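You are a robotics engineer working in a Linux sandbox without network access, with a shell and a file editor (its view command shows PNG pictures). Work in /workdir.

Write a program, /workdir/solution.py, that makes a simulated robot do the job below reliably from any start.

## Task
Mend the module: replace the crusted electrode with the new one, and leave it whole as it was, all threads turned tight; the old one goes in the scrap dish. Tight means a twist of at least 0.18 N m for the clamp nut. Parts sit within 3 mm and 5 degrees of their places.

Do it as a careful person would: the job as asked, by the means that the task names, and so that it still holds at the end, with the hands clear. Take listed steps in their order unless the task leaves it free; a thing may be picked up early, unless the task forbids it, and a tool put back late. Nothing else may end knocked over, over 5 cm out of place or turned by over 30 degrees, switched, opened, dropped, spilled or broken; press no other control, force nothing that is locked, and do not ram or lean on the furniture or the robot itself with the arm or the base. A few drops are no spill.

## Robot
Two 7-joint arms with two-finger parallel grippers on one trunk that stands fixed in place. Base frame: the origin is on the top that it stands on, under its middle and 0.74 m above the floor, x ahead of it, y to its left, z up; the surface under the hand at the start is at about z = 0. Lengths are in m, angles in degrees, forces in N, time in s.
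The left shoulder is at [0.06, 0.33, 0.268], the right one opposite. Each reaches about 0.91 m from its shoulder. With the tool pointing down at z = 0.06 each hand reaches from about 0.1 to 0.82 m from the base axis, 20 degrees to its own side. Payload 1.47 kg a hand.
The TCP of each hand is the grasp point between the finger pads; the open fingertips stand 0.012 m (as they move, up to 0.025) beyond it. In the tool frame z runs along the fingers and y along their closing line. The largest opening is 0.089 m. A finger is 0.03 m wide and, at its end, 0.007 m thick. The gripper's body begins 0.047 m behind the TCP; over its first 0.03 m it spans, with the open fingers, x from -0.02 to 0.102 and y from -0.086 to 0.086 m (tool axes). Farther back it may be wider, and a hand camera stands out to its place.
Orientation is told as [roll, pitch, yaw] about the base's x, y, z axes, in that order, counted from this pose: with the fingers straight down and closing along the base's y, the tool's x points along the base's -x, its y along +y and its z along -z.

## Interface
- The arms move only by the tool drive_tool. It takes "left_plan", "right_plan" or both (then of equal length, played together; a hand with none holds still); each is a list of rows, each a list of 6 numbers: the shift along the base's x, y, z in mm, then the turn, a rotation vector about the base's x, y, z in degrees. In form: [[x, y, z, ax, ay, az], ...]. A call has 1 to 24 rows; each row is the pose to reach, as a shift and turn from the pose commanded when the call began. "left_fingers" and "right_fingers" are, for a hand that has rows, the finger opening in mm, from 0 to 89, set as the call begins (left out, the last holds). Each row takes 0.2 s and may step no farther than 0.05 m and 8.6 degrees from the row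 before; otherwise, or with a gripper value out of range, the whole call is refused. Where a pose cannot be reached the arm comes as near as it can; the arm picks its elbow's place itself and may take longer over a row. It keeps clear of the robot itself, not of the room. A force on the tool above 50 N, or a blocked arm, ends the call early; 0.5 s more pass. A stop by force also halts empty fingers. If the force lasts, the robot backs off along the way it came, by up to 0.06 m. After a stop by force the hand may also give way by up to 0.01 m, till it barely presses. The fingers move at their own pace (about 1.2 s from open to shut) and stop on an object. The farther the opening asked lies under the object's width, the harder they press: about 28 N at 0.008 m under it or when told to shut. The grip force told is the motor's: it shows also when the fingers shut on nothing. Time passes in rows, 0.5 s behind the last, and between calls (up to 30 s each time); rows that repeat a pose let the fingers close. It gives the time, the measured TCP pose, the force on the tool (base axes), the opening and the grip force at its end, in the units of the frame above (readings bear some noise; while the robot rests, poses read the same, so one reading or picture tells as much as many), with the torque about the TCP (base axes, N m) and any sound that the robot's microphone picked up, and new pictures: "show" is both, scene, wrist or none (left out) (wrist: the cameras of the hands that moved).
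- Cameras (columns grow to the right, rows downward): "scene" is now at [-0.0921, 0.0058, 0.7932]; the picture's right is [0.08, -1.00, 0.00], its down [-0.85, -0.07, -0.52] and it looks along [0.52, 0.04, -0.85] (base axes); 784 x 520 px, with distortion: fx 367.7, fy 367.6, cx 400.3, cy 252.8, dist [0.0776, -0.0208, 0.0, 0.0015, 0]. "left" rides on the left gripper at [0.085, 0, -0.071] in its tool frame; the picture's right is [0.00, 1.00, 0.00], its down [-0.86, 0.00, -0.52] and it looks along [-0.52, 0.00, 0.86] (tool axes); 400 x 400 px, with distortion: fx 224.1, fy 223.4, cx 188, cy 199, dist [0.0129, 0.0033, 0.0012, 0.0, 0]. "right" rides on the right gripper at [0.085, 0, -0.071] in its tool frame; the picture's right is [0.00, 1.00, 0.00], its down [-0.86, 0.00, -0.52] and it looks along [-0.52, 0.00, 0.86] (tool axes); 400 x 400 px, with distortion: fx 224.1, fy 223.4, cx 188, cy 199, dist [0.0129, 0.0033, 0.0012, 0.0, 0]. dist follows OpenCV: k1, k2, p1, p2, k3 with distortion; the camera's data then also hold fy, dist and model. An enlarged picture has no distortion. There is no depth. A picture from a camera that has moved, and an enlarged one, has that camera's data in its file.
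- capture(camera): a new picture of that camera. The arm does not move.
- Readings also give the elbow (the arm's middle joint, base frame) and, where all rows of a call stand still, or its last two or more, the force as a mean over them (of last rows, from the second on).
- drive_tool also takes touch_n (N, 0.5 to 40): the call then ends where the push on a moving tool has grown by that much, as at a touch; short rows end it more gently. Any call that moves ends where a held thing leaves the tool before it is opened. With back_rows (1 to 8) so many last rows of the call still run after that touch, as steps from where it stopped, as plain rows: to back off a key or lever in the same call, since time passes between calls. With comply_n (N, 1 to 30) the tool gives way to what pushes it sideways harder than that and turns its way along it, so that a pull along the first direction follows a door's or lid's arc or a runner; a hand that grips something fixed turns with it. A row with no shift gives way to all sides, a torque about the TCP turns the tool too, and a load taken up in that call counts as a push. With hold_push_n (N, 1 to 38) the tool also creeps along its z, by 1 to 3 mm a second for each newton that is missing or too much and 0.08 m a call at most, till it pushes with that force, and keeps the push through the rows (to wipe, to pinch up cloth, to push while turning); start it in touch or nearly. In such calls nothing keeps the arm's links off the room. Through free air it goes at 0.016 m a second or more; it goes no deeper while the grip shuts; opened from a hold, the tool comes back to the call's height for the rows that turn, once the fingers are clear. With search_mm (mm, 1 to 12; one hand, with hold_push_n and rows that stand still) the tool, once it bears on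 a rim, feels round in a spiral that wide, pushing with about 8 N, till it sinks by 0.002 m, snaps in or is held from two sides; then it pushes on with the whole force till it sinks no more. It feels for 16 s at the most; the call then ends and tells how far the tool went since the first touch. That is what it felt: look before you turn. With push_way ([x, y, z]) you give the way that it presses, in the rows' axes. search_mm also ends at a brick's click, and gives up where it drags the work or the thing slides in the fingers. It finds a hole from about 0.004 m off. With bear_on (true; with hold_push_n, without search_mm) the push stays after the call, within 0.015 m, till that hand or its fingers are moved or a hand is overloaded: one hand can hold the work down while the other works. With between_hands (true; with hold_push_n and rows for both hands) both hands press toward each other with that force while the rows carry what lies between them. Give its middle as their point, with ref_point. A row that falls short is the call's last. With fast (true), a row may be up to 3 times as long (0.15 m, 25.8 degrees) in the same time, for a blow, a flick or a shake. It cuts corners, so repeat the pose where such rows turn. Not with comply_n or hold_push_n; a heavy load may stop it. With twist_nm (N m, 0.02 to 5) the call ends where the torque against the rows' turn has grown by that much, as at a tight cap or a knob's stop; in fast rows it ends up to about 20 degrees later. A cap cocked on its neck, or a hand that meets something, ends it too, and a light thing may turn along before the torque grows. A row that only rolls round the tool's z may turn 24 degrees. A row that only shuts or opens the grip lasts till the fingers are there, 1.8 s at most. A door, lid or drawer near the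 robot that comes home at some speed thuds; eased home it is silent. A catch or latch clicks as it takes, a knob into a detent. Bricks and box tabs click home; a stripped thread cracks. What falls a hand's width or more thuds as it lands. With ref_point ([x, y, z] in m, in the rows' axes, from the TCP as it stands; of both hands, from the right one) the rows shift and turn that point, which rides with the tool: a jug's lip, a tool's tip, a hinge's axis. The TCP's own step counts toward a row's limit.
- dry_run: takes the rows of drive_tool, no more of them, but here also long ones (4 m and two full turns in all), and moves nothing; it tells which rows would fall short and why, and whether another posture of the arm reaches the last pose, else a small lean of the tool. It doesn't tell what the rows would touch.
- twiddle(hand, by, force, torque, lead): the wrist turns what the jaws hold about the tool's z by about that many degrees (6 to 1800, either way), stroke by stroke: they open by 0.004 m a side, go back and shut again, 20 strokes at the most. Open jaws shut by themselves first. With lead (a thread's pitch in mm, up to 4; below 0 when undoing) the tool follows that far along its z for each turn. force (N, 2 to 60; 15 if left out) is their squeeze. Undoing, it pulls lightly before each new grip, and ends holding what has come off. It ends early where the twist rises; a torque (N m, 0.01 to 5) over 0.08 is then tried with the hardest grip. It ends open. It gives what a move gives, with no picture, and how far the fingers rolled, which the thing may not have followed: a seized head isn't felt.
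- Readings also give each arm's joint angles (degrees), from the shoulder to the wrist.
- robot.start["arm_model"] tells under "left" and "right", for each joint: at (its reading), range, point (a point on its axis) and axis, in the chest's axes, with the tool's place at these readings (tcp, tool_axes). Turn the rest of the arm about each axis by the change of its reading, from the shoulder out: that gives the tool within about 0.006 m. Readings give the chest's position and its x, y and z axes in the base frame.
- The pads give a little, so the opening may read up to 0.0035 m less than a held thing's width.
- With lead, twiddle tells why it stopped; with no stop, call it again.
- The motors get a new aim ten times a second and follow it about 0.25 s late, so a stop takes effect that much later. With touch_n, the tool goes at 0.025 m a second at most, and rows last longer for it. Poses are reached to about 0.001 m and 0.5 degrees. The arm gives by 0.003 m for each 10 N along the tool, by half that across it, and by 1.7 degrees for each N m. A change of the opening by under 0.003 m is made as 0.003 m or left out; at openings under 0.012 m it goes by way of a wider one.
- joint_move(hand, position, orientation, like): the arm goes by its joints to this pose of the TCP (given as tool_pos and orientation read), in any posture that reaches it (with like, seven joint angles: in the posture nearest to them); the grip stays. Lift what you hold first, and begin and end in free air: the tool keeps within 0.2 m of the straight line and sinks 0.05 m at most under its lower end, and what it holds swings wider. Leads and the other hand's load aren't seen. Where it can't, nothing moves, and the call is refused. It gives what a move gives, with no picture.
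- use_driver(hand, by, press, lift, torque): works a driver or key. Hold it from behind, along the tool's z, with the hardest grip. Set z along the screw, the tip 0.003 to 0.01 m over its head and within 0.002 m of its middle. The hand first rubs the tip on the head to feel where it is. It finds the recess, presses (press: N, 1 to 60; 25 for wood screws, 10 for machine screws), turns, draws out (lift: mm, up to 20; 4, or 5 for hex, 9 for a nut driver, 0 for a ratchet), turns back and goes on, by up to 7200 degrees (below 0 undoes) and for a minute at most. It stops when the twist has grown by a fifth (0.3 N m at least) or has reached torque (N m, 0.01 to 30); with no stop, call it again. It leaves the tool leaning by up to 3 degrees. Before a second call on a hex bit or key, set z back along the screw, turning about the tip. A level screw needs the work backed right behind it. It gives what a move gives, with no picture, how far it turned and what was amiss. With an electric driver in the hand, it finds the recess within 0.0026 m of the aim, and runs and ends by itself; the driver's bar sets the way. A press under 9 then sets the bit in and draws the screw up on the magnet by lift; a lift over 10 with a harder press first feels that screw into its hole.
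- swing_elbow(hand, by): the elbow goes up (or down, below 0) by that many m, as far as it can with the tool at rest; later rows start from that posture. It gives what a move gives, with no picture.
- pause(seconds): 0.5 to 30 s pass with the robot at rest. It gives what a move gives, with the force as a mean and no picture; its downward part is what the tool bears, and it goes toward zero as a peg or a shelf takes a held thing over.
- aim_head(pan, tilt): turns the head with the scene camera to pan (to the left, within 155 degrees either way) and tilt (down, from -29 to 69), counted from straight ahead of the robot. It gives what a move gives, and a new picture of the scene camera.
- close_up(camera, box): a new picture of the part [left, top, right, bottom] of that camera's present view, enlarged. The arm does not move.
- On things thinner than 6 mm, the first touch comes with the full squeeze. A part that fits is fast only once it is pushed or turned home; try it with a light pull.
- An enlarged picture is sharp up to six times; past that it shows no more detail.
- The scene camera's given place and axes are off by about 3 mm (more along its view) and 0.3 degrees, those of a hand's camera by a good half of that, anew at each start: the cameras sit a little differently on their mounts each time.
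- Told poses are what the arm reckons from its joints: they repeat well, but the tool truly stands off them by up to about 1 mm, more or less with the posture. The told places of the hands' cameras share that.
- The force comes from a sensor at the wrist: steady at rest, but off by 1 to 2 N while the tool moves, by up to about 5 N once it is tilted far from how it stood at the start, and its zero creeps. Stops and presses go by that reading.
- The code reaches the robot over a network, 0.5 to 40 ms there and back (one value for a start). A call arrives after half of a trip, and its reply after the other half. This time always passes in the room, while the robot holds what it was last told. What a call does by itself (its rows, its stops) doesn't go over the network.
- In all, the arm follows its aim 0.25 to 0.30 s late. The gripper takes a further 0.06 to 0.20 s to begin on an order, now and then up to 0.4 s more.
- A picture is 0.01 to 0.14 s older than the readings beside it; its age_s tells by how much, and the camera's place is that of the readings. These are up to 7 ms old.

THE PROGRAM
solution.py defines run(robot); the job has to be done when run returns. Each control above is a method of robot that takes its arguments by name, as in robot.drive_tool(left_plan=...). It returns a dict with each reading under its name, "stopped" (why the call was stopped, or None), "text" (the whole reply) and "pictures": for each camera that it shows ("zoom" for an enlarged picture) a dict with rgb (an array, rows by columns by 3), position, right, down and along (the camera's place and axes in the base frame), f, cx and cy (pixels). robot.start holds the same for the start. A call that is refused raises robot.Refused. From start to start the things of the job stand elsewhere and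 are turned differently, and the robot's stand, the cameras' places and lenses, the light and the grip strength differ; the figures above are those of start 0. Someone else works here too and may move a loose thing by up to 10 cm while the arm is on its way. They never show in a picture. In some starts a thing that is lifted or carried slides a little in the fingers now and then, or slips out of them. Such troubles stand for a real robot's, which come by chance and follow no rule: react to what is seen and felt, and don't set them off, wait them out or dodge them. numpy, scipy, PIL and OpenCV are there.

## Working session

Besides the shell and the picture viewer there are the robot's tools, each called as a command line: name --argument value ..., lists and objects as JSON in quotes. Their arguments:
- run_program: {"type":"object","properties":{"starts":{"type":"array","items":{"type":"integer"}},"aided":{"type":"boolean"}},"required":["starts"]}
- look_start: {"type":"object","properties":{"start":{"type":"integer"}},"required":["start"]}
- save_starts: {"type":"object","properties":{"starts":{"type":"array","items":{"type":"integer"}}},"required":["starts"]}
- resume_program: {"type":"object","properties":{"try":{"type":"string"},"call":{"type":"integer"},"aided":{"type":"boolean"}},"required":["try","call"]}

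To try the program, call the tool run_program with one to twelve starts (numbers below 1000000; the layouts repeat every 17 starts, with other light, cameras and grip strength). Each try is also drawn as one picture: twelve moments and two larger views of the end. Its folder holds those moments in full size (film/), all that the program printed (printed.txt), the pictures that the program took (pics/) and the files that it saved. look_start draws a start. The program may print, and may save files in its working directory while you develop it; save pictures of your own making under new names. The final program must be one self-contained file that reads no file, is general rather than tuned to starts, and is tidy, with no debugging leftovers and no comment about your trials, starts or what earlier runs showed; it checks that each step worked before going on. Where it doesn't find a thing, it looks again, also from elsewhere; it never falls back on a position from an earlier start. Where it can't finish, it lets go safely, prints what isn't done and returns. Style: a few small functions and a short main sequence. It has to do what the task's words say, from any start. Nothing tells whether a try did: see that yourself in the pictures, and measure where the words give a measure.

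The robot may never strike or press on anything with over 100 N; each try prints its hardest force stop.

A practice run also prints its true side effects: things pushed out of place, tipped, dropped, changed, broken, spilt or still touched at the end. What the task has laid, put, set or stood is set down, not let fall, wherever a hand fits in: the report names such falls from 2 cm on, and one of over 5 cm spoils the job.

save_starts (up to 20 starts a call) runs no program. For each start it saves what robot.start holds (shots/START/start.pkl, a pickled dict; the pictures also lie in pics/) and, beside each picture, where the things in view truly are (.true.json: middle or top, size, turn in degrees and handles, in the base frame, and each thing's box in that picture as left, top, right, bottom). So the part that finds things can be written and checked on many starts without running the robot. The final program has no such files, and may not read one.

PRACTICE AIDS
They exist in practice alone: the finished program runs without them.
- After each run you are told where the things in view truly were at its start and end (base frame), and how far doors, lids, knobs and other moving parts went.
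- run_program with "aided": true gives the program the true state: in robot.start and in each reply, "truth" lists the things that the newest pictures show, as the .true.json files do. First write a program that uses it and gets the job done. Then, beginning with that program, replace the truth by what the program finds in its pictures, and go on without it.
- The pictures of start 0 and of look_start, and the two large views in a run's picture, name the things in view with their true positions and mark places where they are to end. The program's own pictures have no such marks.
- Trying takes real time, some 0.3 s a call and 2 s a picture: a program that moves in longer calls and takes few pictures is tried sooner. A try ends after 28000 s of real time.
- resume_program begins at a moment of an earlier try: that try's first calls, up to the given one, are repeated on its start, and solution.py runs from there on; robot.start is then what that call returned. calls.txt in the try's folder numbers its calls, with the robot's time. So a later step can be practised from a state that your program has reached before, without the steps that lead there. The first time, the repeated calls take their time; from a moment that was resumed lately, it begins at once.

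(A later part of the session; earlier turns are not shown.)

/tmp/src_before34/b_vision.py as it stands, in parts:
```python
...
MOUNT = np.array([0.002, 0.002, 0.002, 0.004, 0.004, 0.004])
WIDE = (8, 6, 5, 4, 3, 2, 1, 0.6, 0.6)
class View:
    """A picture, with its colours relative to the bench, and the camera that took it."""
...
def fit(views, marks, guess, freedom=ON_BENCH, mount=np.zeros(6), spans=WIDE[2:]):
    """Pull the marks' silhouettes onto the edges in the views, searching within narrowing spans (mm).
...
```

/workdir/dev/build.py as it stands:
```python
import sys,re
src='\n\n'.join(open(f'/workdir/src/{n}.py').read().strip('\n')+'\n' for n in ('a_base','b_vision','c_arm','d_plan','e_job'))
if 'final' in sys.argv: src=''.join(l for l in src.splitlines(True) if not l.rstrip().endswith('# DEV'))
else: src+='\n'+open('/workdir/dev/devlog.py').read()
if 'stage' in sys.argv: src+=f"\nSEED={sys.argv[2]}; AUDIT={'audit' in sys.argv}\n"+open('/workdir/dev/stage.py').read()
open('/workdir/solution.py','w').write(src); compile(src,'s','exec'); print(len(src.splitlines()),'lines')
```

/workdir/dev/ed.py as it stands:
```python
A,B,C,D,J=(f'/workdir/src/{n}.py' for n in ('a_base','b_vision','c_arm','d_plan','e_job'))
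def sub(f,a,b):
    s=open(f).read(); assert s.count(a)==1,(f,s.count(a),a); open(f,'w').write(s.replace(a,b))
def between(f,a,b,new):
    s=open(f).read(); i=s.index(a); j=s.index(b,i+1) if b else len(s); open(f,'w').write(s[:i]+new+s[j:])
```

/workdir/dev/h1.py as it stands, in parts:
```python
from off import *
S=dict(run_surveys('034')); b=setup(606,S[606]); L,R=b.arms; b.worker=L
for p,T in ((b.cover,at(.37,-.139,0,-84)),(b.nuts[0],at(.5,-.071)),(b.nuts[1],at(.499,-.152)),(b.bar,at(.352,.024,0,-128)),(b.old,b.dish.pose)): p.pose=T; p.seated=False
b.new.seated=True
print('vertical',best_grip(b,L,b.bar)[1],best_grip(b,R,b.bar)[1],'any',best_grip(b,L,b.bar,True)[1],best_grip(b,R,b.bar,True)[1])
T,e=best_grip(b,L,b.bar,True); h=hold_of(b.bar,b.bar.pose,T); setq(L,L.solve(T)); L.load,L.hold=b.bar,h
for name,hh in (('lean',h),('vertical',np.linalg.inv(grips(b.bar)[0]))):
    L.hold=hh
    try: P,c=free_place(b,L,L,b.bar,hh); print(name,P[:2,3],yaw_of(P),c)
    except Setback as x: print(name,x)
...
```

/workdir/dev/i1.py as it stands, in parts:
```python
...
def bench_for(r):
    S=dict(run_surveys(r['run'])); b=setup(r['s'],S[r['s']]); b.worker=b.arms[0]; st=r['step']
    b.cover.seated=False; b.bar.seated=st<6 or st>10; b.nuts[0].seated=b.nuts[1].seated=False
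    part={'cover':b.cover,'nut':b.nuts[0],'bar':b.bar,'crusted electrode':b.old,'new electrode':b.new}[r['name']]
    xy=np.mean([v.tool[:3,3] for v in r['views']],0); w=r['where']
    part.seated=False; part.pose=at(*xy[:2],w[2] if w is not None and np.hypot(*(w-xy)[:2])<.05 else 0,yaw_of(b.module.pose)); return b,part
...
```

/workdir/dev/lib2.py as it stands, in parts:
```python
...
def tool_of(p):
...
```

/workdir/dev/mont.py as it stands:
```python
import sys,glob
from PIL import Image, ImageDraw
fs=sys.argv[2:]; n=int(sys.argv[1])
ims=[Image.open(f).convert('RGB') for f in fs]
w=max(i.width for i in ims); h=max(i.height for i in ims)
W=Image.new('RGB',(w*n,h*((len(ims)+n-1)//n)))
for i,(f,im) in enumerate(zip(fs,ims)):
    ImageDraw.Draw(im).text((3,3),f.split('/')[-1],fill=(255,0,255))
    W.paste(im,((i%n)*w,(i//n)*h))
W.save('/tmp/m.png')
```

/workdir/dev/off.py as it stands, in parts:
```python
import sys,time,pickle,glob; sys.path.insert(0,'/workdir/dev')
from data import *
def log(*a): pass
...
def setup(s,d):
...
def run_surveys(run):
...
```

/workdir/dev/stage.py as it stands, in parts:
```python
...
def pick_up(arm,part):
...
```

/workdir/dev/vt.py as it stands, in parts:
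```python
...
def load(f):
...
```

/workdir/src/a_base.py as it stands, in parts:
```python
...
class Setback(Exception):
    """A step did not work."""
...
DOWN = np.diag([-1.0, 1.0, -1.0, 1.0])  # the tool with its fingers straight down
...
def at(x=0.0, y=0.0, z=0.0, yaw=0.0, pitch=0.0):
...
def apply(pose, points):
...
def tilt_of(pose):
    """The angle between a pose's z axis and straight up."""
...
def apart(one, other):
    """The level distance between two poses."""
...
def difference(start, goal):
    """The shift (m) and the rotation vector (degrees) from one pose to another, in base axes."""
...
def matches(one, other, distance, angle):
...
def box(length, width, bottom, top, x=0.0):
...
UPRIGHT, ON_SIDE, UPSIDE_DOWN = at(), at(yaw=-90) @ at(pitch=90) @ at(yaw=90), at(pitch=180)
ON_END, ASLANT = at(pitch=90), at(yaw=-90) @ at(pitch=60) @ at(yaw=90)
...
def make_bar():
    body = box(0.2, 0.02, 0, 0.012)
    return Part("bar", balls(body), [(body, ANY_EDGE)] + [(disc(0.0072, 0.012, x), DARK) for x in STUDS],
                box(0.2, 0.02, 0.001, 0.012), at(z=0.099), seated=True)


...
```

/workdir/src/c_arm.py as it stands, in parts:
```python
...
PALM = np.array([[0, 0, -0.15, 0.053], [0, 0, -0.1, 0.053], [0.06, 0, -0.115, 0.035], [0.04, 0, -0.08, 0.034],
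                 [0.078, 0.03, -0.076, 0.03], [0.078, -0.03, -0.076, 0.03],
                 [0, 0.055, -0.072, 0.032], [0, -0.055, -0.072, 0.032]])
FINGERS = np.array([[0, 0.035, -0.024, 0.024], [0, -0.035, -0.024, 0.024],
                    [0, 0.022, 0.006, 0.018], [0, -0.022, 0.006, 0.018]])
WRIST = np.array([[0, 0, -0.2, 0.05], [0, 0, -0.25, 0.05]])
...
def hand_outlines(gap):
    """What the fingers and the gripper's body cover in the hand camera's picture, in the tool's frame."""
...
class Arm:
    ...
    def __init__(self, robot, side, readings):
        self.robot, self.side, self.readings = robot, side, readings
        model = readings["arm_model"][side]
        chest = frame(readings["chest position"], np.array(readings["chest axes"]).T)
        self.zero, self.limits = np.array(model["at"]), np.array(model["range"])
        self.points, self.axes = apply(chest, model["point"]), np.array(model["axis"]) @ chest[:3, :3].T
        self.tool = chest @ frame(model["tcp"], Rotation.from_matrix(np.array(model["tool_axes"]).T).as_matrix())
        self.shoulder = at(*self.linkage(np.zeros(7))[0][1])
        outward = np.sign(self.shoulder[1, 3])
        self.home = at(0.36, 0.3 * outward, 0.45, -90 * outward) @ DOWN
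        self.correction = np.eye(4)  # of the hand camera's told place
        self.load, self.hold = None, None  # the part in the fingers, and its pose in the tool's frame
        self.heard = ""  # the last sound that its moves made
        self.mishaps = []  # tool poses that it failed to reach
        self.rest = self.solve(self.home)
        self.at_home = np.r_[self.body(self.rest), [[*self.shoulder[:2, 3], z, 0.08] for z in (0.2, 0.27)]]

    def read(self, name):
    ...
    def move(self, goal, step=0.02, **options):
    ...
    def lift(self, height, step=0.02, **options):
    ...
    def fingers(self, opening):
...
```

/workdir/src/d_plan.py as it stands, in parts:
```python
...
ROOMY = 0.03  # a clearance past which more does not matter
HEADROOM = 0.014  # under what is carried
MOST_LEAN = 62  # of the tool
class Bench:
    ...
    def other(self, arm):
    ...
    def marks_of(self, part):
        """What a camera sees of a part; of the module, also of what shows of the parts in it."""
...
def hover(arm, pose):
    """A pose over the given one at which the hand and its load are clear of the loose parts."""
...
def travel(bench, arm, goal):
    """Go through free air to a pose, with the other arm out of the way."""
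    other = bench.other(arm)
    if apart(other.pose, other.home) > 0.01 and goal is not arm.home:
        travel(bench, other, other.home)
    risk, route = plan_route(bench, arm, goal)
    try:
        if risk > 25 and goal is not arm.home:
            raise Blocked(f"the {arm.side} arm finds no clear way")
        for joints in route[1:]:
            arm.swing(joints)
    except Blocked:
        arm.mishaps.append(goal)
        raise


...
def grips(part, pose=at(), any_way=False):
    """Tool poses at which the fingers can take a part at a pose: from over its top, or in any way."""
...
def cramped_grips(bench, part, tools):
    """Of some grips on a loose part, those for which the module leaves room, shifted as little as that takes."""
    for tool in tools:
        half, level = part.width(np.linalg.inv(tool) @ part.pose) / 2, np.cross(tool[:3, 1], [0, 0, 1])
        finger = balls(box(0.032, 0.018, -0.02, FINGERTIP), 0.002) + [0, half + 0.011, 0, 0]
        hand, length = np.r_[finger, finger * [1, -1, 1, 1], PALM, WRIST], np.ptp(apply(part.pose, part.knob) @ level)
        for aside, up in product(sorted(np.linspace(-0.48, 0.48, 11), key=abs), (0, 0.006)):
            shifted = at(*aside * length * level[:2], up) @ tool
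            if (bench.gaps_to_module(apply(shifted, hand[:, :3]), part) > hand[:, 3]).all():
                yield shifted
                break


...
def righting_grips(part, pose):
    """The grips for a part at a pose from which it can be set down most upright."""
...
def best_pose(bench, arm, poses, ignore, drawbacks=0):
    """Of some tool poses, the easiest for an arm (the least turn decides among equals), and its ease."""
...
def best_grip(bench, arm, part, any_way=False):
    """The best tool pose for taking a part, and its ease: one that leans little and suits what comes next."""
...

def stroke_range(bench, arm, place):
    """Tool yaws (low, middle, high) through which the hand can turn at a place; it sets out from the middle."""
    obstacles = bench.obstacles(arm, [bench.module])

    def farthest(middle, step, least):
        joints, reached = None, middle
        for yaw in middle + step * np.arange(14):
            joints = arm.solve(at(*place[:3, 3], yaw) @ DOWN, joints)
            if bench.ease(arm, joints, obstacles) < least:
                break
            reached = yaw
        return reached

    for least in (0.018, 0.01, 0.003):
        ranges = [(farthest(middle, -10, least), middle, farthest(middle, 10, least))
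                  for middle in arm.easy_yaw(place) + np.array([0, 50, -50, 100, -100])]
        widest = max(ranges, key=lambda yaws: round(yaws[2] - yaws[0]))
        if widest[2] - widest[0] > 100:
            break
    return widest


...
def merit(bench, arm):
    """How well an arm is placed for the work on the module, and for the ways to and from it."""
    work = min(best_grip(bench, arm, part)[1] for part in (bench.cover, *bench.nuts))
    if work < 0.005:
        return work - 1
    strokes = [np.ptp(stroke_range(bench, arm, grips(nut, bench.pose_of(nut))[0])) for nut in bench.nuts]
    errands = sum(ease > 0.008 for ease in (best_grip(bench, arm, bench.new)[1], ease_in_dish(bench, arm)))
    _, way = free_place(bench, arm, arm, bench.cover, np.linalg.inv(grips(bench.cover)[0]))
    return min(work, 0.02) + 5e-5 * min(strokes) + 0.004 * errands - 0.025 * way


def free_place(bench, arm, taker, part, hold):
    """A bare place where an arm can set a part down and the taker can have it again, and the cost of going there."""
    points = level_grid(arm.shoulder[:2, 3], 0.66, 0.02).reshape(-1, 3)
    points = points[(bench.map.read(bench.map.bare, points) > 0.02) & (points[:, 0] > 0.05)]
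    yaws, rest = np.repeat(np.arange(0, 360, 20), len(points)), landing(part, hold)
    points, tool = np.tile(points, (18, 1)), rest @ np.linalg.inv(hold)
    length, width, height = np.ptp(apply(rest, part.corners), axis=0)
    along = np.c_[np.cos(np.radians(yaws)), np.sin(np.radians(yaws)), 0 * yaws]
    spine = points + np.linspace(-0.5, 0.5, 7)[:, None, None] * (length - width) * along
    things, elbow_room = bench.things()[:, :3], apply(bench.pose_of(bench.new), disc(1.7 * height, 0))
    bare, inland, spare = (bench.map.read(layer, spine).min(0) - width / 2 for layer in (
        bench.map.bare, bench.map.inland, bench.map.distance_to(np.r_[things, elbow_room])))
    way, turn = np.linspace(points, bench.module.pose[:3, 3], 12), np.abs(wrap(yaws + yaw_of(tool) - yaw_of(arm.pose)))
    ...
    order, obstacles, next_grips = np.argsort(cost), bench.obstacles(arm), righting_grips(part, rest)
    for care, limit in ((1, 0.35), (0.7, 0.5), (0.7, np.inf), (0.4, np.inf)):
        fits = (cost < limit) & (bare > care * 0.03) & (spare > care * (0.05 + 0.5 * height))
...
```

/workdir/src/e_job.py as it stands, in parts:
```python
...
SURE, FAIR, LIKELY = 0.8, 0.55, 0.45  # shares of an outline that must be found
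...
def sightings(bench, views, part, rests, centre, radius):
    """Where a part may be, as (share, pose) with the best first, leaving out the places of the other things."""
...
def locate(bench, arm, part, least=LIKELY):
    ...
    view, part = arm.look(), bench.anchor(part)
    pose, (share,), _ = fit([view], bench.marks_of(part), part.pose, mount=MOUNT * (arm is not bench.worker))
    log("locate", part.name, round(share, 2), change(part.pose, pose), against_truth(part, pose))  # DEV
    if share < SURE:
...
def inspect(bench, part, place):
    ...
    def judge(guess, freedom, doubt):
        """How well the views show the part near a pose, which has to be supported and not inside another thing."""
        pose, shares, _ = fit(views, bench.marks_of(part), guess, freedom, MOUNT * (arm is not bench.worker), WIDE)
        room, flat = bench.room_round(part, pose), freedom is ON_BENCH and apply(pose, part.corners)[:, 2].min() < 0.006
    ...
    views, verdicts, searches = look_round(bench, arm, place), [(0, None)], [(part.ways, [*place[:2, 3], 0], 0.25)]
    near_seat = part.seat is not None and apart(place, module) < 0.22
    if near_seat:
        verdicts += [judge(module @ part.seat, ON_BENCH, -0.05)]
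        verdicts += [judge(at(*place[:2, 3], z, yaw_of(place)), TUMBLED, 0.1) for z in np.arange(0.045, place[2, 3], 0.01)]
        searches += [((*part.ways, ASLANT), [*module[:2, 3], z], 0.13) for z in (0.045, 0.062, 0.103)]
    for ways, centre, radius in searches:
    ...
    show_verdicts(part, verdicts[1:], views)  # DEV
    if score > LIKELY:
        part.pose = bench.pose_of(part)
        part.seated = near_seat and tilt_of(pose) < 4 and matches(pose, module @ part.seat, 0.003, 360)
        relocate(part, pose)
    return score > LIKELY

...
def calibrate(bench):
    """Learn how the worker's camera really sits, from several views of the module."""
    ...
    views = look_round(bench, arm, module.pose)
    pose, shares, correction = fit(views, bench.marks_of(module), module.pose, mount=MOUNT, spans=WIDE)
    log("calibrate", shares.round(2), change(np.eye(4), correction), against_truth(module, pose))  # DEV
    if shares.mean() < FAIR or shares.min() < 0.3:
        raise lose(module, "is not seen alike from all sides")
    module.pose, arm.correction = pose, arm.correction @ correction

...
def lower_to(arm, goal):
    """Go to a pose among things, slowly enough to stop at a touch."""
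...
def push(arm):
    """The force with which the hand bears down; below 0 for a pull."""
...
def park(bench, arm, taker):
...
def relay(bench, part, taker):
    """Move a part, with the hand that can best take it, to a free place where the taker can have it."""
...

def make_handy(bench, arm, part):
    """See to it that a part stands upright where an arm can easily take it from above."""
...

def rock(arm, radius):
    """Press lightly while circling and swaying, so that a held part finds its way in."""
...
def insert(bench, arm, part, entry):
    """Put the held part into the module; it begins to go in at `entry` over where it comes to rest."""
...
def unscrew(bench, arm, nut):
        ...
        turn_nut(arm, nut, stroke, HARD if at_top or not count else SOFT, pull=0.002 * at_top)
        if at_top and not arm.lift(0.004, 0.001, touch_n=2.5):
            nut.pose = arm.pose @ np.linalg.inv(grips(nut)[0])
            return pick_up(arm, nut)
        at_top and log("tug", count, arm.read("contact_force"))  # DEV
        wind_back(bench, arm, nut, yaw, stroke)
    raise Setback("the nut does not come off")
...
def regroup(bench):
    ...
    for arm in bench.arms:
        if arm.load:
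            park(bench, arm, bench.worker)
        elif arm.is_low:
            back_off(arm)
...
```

```bash
cd /workdir && cat > /tmp/e7.py <<'EOF'
import sys; sys.path.insert(0,'/workdir/dev')
from ed import *
# camera mount freedom until calibrated
sub(C,'''        self.correction = np.eye(4)  # of the hand camera's told place
''','''        self.correction, self.mount = np.eye(4), MOUNT  # of the hand camera's told place, and the doubt left in that
''')
sub(J,"part.pose, mount=MOUNT * (arm is not bench.worker))","part.pose, mount=arm.mount)")
sub(J,"freedom, MOUNT * (arm is not bench.worker), WIDE)","freedom, arm.mount, WIDE)")
sub(J,'''    pose, shares, correction = fit(views, bench.marks_of(module), module.pose, mount=MOUNT, spans=WIDE)
''','''    starts = [module.pose] + [pose for _, pose in sightings(bench, views, module, [UPRIGHT], module.pose[:3, 3], 0.13)]
    pose, shares, correction = max((fit(views, bench.marks_of(module), start, mount=MOUNT, spans=WIDE)
                                    for start in starts), key=lambda result: result[1].mean())
''')
sub(J,"module.pose, arm.correction = pose, arm.correction @ correction","module.pose, arm.correction, arm.mount = pose, correction, np.zeros(6)")
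# idle arm
sub(D,"if apart(other.pose, other.home) > 0.01 and goal is not arm.home:","if not matches(other.pose, other.home, 0.01, 5) and goal is not arm.home:")
# tug
sub(J,'''        if at_top and not arm.lift(0.004, 0.001, touch_n=2.5):
            nut.pose = arm.pose @ np.linalg.inv(grips(nut)[0])
            return pick_up(arm, nut)
        at_top and log("tug", count, arm.read("contact_force"))  # DEV
''','''        if at_top:
            arm.lift(0.002, 0.001)
            log("tug", count, arm.read("contact_force"))  # DEV
            if push(arm) > -3:
                nut.pose = arm.pose @ np.linalg.inv(grips(nut)[0])
                return pick_up(arm, nut)
''')
sub(D,"finger * [1, -1, 1, 1], PALM, WRIST]","finger * [1, -1, 1, 1], FINGERS[:2], PALM, WRIST]")
sub(D,"(0.7, np.inf), (0.4, np.inf)):","(0.7, np.inf), (0.4, np.inf), (0.2, np.inf)):")
EOF
python3 /tmp/e7.py && cd dev && python3 - <<'EOF'
s=open('h1.py').read()
s=s.replace("b.worker=L","b.worker=R").replace("free_place(b,L,L","free_place(b,L,R").replace("b.old,b.dish.pose","b.old,b.dish.pose")
s=s.replace("T,e=best_grip(b,L,b.bar,True)","""for o in (b.cover,b.module,b.leaflet): print('without',o.name,best_pose(b,R,grips(b.bar,b.bar.pose),[b.bar,o])[1],best_pose(b,R,grips(b.bar,b.bar.pose,True),[b.bar,o])[1])
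T,e=best_grip(b,L,b.bar,True)""")
open('h1.py','w').write(s)
EOF
python3 h1.py
python3 - <<'EOF'
from off import *
import off
from vt import load
from lib2 import tool_of
S=dict(run_surveys('034')); b=setup(598,S[598]); b.worker=b.arms[1]; b.module.pose=at(.597,0,0,148)
V=[View(p:=load(f'/workdir/runs/034_start598/pics/0{k}_right.png'),np.eye(4),tool_of(p),hand_outlines(.089)) for k in (12,14,17,19)]
off.look_round=lambda *a:V; off.log=print; off.change=lambda a,b:difference(a,b); off.against_truth=lambda *a:a[1][:2,3]
t=time.time(); calibrate(b); print(time.time()-t)
EOF
```

```text
vertical -0.03215207426972311 -0.03215236991102627 any 0.0057875218356244415 -0.03215236991102627
without cover 0.018173248703504216 0.025
without module -0.03215236991102627 -0.03215236991102627
without leaflet -0.03215236991102627 0.01893608605501658
lean [ 0.54 -0.11] 7.016709298534876e-15 0.4238268824489941
vertical [ 0.56 -0.13] 80.0 0.4117159591301482
calibrate [0.79 0.68 0.77 0.88] [ 0.001  0.002  0.002 -0.072  0.025  0.002] [ 0.585 -0.004]
13.615321397781372
```

```bash
cd /workdir && cat > /tmp/e8.py <<'EOF'
import sys; sys.path.insert(0,'/workdir/dev')
from ed import *
sub(J,'''    starts = [module.pose] + [pose for _, pose in sightings(bench, views, module, [UPRIGHT], module.pose[:3, 3], 0.13)]
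''','''    hits = sightings(bench, views[::2], module, [UPRIGHT], module.pose[:3, 3], 0.13)[:3]
''')
sub(J,"for start in starts), key=lambda result: result[1].mean())","for _, start in [(0, module.pose), *hits]), key=lambda result: result[1].mean())")
sub(A,"box(0.2, 0.02, 0.001, 0.012), at(z=0.099), seated=True)","box(0.2, 0.02, 0.001, 0.012), at(z=0.099), (UPRIGHT, ON_SIDE), seated=True)")
sub(D,'''def stroke_range(bench, arm, place):''','''def hindrance(bench, arm, part):
    """A loose neighbour that alone keeps an arm from taking a part; None if there is none."""
    def is_easy(*without):
        return best_pose(bench, arm, righting_grips(part, part.pose), [part, *without])[1] > EASY

    neighbours = [other for other in bench.parts if other.seat is not None and not other.seated]
    return None if part.seated or is_easy() else next(filter(is_easy, neighbours), None)


def stroke_range(bench, arm, place):''')
sub(D,"HEADROOM = 0.014","EASY = 0.008  # one that is enough for taking a part\nHEADROOM = 0.014")
sub(D,"sum(ease > 0.008 for ease in","sum(ease > EASY for ease in")
between(J,"def make_handy(bench, arm, part):","def rock(",'''def topple(bench, arm, part):
    """Push a long part over that stands on its narrow side, where no grip can right it."""
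    over = at(*apply(part.pose, part.knob.mean(0))[:2], 0.036, np.degrees(np.arctan2(*part.pose[1::-1, 0])))
    tool = best_pose(bench, arm, [over @ at(yaw=yaw) @ DOWN for yaw in (0, 180)], [part])[0]
    arm.fingers(0.045)
    travel(bench, arm, hover(arm, tool))
    part.lost = True
    lower_to(arm, tool)
    arm.move(tool @ at(y=0.03), 0.004, touch_n=4)
    raise Setback(f"the {part.name} stood on its side")


def make_handy(bench, arm, part):
    """See to it that a part stands upright where an arm can easily take it from above."""
    for _ in range(5):
        if arm is bench.worker if part.seated else tilt_of(part.pose) < 5 and best_grip(bench, arm, part)[1] > EASY:
            return
        if not righting_grips(part, part.pose):
            topple(bench, arm, part)
        neighbour = hindrance(bench, arm, part)
        relay(bench, neighbour or part, bench.worker if neighbour else arm)
    raise Setback(f"the {part.name} cannot be stood within reach")


''')
sub(J,'''        if arm.load:
            park(bench, arm, bench.worker)
''','''        if arm.load:
            park(bench, arm, arm)
''')
EOF
python3 /tmp/e8.py && cd dev && (timeout 570 python3 i1.py 034 597@4 595 596@3 > /tmp/i030.txt 2>&1 & timeout 570 python3 i1.py 034 600@3 604@5 605@3 606@4 > /tmp/i029.txt 2>&1; wait; cat /tmp/i030.txt /tmp/i029.txt); grep -n "part.pose = bench.pose_of(part)" ../src/e_job.py
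```

```text
595@354 bar truth z 0.006 tilt 180 d 0.13| err [-1.  0. -0.] tilt 0 ['0.88/0/1', '0.88/0/1', '0.71/9/2', '0.71/9/2'] 26s
596@330 bar truth z 0.105 tilt 0 d 0.00| err [ 29.  18. -32.] tilt 101 ['0.52/101/47', '0.50/90/117', '0.50/90/74', '0.50/90/115'] 114s
597@409 bar truth z 0.010 tilt 90 d 0.13| err [-1. -1. -0.] tilt 90 ['0.79/90/1', '0.50/90/191', '0.49/90/11', '0.46/89/193'] 27s
600@378 bar truth z 0.105 tilt 0 d 0.00| err [0. 0. 4.] tilt 0 ['0.95/0/4', '0.95/0/4', '0.85/0/0', '0.85/0/0'] 114s
604@581 bar truth z 0.006 tilt 180 d 0.12| err [ 1. -0. -0.] tilt 0 ['0.85/0/1', '0.85/0/1', '0.74/4/2', '0.74/4/2'] 29s
606@416 bar truth z 0.006 tilt 0 d 0.14| err [-1. -0. -0.] tilt 0 ['0.76/0/1', '0.76/0/1', '0.68/6/1', '0.68/6/1'] 27s
133:        part.pose = bench.pose_of(part)
289:    part.pose = bench.pose_of(part)
```

```bash
cd /workdir && sed -i 's/if not righting_grips(part, part.pose):/if not righting_grips(part, bench.pose_of(part)):/' src/e_job.py && awk '$1>=314 && $1<=372' runs/034_start596/log.txt | cut -c1-150 | grep -v settle| head -24; awk '$1>=365 && $1<=380' runs/034_start600/log.txt | cut -c1-150; python3 dev/mont.py 4 $(cd dev; python3 - <<'EOF'
import glob
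d='/workdir/runs/034_start596'
caps=[float(l.split()[1]) for l in open(d+'/calls.txt') if l.split()[3].startswith('capture')]
pics=[f for f in sorted(glob.glob(d+'/pics/*.png'),key=lambda f:int(f.split('/')[-1].split('_')[0])) if '/000_' not in f and 'scene' not in f]
print(*[p for p,t in zip(pics,caps) if 315<t<331])
EOF
)
```

```text
 314.8 slip bar at [ 0.603 -0.182  0.14 ] staged
 314.8 SETBACK staged drop of the bar
 330.5 inspect bar [{'centre': [0.602, -0.182, 0.105], 'yaw': 101.0, 'tilt': 0}]
 330.5     0.72 [ 0.602 -0.182  0.098] tilt 1 truth err 0.1 -0.3 yaw 0.3 z 0.105/0.104 tilt 0/1
 330.5     0.72 [ 0.602 -0.182  0.098] tilt 1 truth err 0.1 -0.3 yaw 0.3 z 0.105/0.104 tilt 0/1
 330.5     0.72 [ 0.602 -0.182  0.098] tilt 0 truth err 0.1 -0.3 yaw 0.3 z 0.105/0.104 tilt 0/0
 330.5     0.72 [ 0.602 -0.182  0.098] tilt 1 truth err 0.1 -0.3 yaw 0.3 z 0.105/0.104 tilt 0/1
 330.5     0.31 [ 0.598 -0.158  0.099] tilt 0 truth err -3.8 23.8 yaw 7.8 z 0.105/0.105 tilt 0/0
 333.1 locate bar 0.99 (-0.3 -0.1 0.0 | -0.0 -0.0 0.0) truth err -0.2 -0.5 yaw 0.3 z 0.105/0.104 tilt 0/1
 333.1 take bar right lean 1 tilt 1
 335.7 locate bar 0.97 (0.1 0.2 0.0 | -0.0 -0.0 0.0) truth err -0.1 -0.3 yaw 0.3 z 0.105/0.104 tilt 0/1
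 340.9 gap bar 0.02 27.5 [ 0.3  0.4 -0.5]
 340.9 hold bar 0.67 (-0.0 -0.1 -0.0 | 0.0 0.0 -0.1) knob [-0.1 -0.  25.3]
 342.1 lifted [ 0.1  0.1 -1.6]
 342.1 carry bar 52 up to 0.172, ends 0.016 over
 359.0 set_down bar True (0.8 -0.7 -1.1 | -0.1 0.2 0.2) [ 0.44 -0.55  0.  ] 0
 364.1 == find the crusted electrode
 366.3 locate module 0.91 (-0.4 0.8 -0.0 | 0.0 -0.0 0.2) truth err 0.6 0.6 yaw 0.6 z 0.061/0.026 tilt 0/0
 366.3 direction [0.91 0.4 ]
 366.3 confirm crusted electrode 0.94 (0.0 -0.2 -0.0 | -0.0 0.0 0.1)
 366.3 == scrap the crusted electrode
 369.0 locate dish 0.46 (-5.7 -3.4 0.0 | -0.0 0.0 -0.4) truth err 8.8 -2.5 yaw 0.5 z 0.013/0.011 tilt 0/0
 369.0    sighted 1.0 (-14.6 -1.5 0.0 | -0.0 -0.0 179.6) truth err -0.1 -0.7 yaw 0.5 z 0.013/0.011 tilt 0/0
 369.0 red in dish 0.0
 365.1 slip bar at [0.396 0.345 0.132] staged
 365.1 SETBACK staged drop of the bar
 377.6 inspect bar [{'centre': [0.395, 0.347, 0.105], 'yaw': -130.0, 'tilt': 0}]
 377.6     0.85 [0.395 0.347 0.098] tilt 0 truth err 0.4 -0.1 yaw 0.1 z 0.105/0.104 tilt 0/0
 377.6     0.85 [0.395 0.347 0.098] tilt 0 truth err 0.4 -0.1 yaw 0.1 z 0.105/0.104 tilt 0/0
 377.6     0.40 [0.396 0.345 0.094] tilt 8 truth err 1.9 -1.8 yaw -2.2 z 0.105/0.100 tilt 0/8
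 377.6     0.27 [0.387 0.336 0.099] tilt 0 truth err -8.1 -10.8 yaw -22.5 z 0.105/0.105 tilt 0/0
 377.6     0.18 [0.395 0.345 0.066] tilt 2 truth err 0.4 -1.4 yaw -0.8 z 0.105/0.072 tilt 0/2
```

```bash
cd /workdir && cat > /tmp/e9.py <<'EOF'
import sys; sys.path.insert(0,'/workdir/dev')
from ed import *
sub(J,'''    near_seat = part.seat is not None and apart(place, module) < 0.22
''','''    near_seat = part.seat is not None and apart(place, module) < 0.22
    perches, least = ((UPRIGHT,), FAIR) if part in (bench.cover, bench.bar) else ((*part.ways, ASLANT), LIKELY)
''')
sub(J,"searches += [((*part.ways, ASLANT), [","searches += [(perches, [")
sub(J,"    if score > LIKELY:\n        part.pose","    if score > least:\n        part.pose")
sub(J,"    return score > LIKELY","    return score > least")
sub(J,"for z in (0.045, 0.062, 0.103)]","for z in (0.1, 0.062, 0.045)]")
EOF
python3 /tmp/e9.py && sed -i "s/b.worker=b.arms\[0\]; st=r\['step'\]/b.worker=b.arms[0]; st=r['step']; b.arms[0].mount=b.arms[1].mount=np.zeros(6)/" dev/i1.py && cd dev && (timeout 570 python3 i1.py 034 596@3 600@3 602 > /tmp/i030.txt 2>&1 & timeout 570 python3 i1.py 030 581@382 583@262 594@498 > /tmp/i029.txt 2>&1; wait; cat /tmp/i030.txt /tmp/i029.txt); grep -n "def inspect" -A36 ../src/e_job.py
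```

```text
596@330 bar truth z 0.105 tilt 0 d 0.00| err [ 0. -0. -1.] tilt 0 ['0.65/0/1', '0.65/0/1', '0.50/0/1', '0.50/0/1'] 59s
600@378 bar truth z 0.105 tilt 0 d 0.00| err [ 0. -0. -0.] tilt 0 ['0.84/0/1', '0.84/0/1', '0.60/0/1', '0.60/0/1'] 37s
602@300 nut truth z 0.008 tilt 0 d 0.14| err [-0.  0. -0.] tilt 0 ['0.83/0/0', '0.78/0/239', '0.74/1/240', '0.12/0/177'] 4s
602@381 crusted truth z 0.076 tilt 0 d 0.00| err [ 0. -0.  0.] tilt 0 ['0.70/0/0', '0.61/2/1', '0.60/2/1', '0.60/3/1'] 0s
581@382 crusted truth z 0.082 tilt 67 d 0.01| err [-1. -1.  3.] tilt 60 ['0.51/60/3', '0.44/76/2', '0.42/67/2', '0.35/75/3'] 39s
583@262 nut truth z 0.119 tilt 0 d 0.18| err [ 0.  0. -0.] tilt 0 ['0.46/0/0', '0.24/90/176', '0.22/90/93', '0.22/90/180'] 16s
594@498 bar truth z 0.051 tilt 0 d 0.04| err [-0. -0. -0.] tilt 0 ['0.80/0/0', '0.80/0/0', '0.68/6/1', '0.68/6/1'] 59s
107:def inspect(bench, part, place):
108-    """Look round a place for a part that may lie there in any way; True if it is found."""
109-    def vantage(arm):
110-        ease = min(0.015, ease_at(bench, arm, lookout(arm, place), bench.obstacles(arm)))
111-        return ease - 0.1 * max(apart(arm.shoulder, place), 0.6) + 0.003 * (arm is bench.worker)
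112-
113-    def judge(guess, freedom, doubt):
114-        """How well the views show the part near a pose, which has to be supported and not inside another thing."""
115-        pose, shares, _ = fit(views, bench.marks_of(part), guess, freedom, arm.mount, WIDE)
116-        room, flat = bench.room_round(part, pose), freedom is ON_BENCH and apply(pose, part.corners)[:, 2].min() < 0.006
117-        return np.sort(shares)[1:].mean() - doubt - (np.mean(room < 0) > 0.6 or not flat and room.min() > 0.01), pose
118-
119-    arm, module = max(bench.arms, key=vantage), bench.module.pose
120-    views, verdicts, searches = look_round(bench, arm, place), [(0, None)], [(part.ways, [*place[:2, 3], 0], 0.25)]
121-    near_seat = part.seat is not None and apart(place, module) < 0.22
122-    perches, least = ((UPRIGHT,), FAIR) if part in (bench.cover, bench.bar) else ((*part.ways, ASLANT), LIKELY)
123-    if near_seat:
124-        verdicts += [judge(module @ part.seat, ON_BENCH, -0.05)]
125-        verdicts += [judge(at(*place[:2, 3], z, yaw_of(place)), TUMBLED, 0.1) for z in np.arange(0.045, place[2, 3], 0.01)]
126-        searches += [(perches, [*module[:2, 3], z], 0.13) for z in (0.1, 0.062, 0.045)]
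127-    for ways, centre, radius in searches:
128-        if max(score for score, _ in verdicts) < 0.68:
129-            for _, pose in sightings(bench, views, part, [part.resting(way) for way in ways], centre, radius)[:8]:
130-                verdicts += [judge(pose, ON_BENCH, 0)] + [judge(pose, TUMBLED, 0.1)] * (part.seat is not None)
131-    score, pose = max(verdicts, key=lambda verdict: verdict[0])
132-    show_verdicts(part, verdicts[1:], views)  # DEV
133-    if score > least:
134-        part.pose = bench.pose_of(part)
135-        part.seated = near_seat and tilt_of(pose) < 4 and matches(pose, module @ part.seat, 0.003, 360)
136-        relocate(part, pose)
137-    return score > least
138-
139-
140-def recover(bench, part):
141-    """Find a lost part: near where it was, or else wherever something looks like it."""
142-    tried, leads = [bench.pose_of(part)], sweep(bench, part, part.ways)
143-    while not inspect(bench, part, tried[-1]):
```

```bash
cd /workdir && sed -i 's/for z in (0.1, 0.062, 0.045)\]/for z in (0.1, 0.11, 0.062, 0.045)]/' src/e_job.py && cd dev && (timeout 300 python3 i1.py 030 583@262 > /tmp/i029.txt 2>&1 & timeout 500 python3 s2.py 4 10 11 16 > /tmp/s2.txt 2>&1; wait; cat /tmp/i029.txt /tmp/s2.txt); cd .. && python3 dev/build.py stage 101
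```

```text
583@262 nut truth z 0.125 tilt 60 d 0.01| err [ 1.  1. -0.] tilt 60 ['0.81/60/2', '0.71/61/2', '0.46/0/168', '0.45/0/169'] 12s
 4 left  0.023 0.021 cov:58/296 nut:21/138 nut:18/137 bar:37/140 cru:37/118 | new[l lean 33]:76/299 new:43/118 bar:37/140 nut:21/138 nut:18/137 cov:58/296 8s
10 left  0.028 0.020 cov:34/143 nut:26/138 nut:35/138 bar:50/141 cru:40/118 | new[l lean 60]:41/236 new:34/118 bar:50/141 nut:26/138 nut:24/138 cov:34/149(seat 0.009) 6s
11 left  0.030 0.026 cov:35/143 nut:20/138 nut:52/138 bar:46/191 cru:40/118 | new[l lean 20]:19/16 new:39/141 bar:46/191 nut:20/138 nut:15/138 cov:35/149 5s
16 right 0.021 0.027 cov:43/143 nut:17/138 nut:34/138 bar:32/140 cru:17/118 cru:29/44 | new[r lean 20]:59/111 new:69/118 bar:32/140 nut:17/137 nut:34/137 cov:43/149 6s
1677 lines
```

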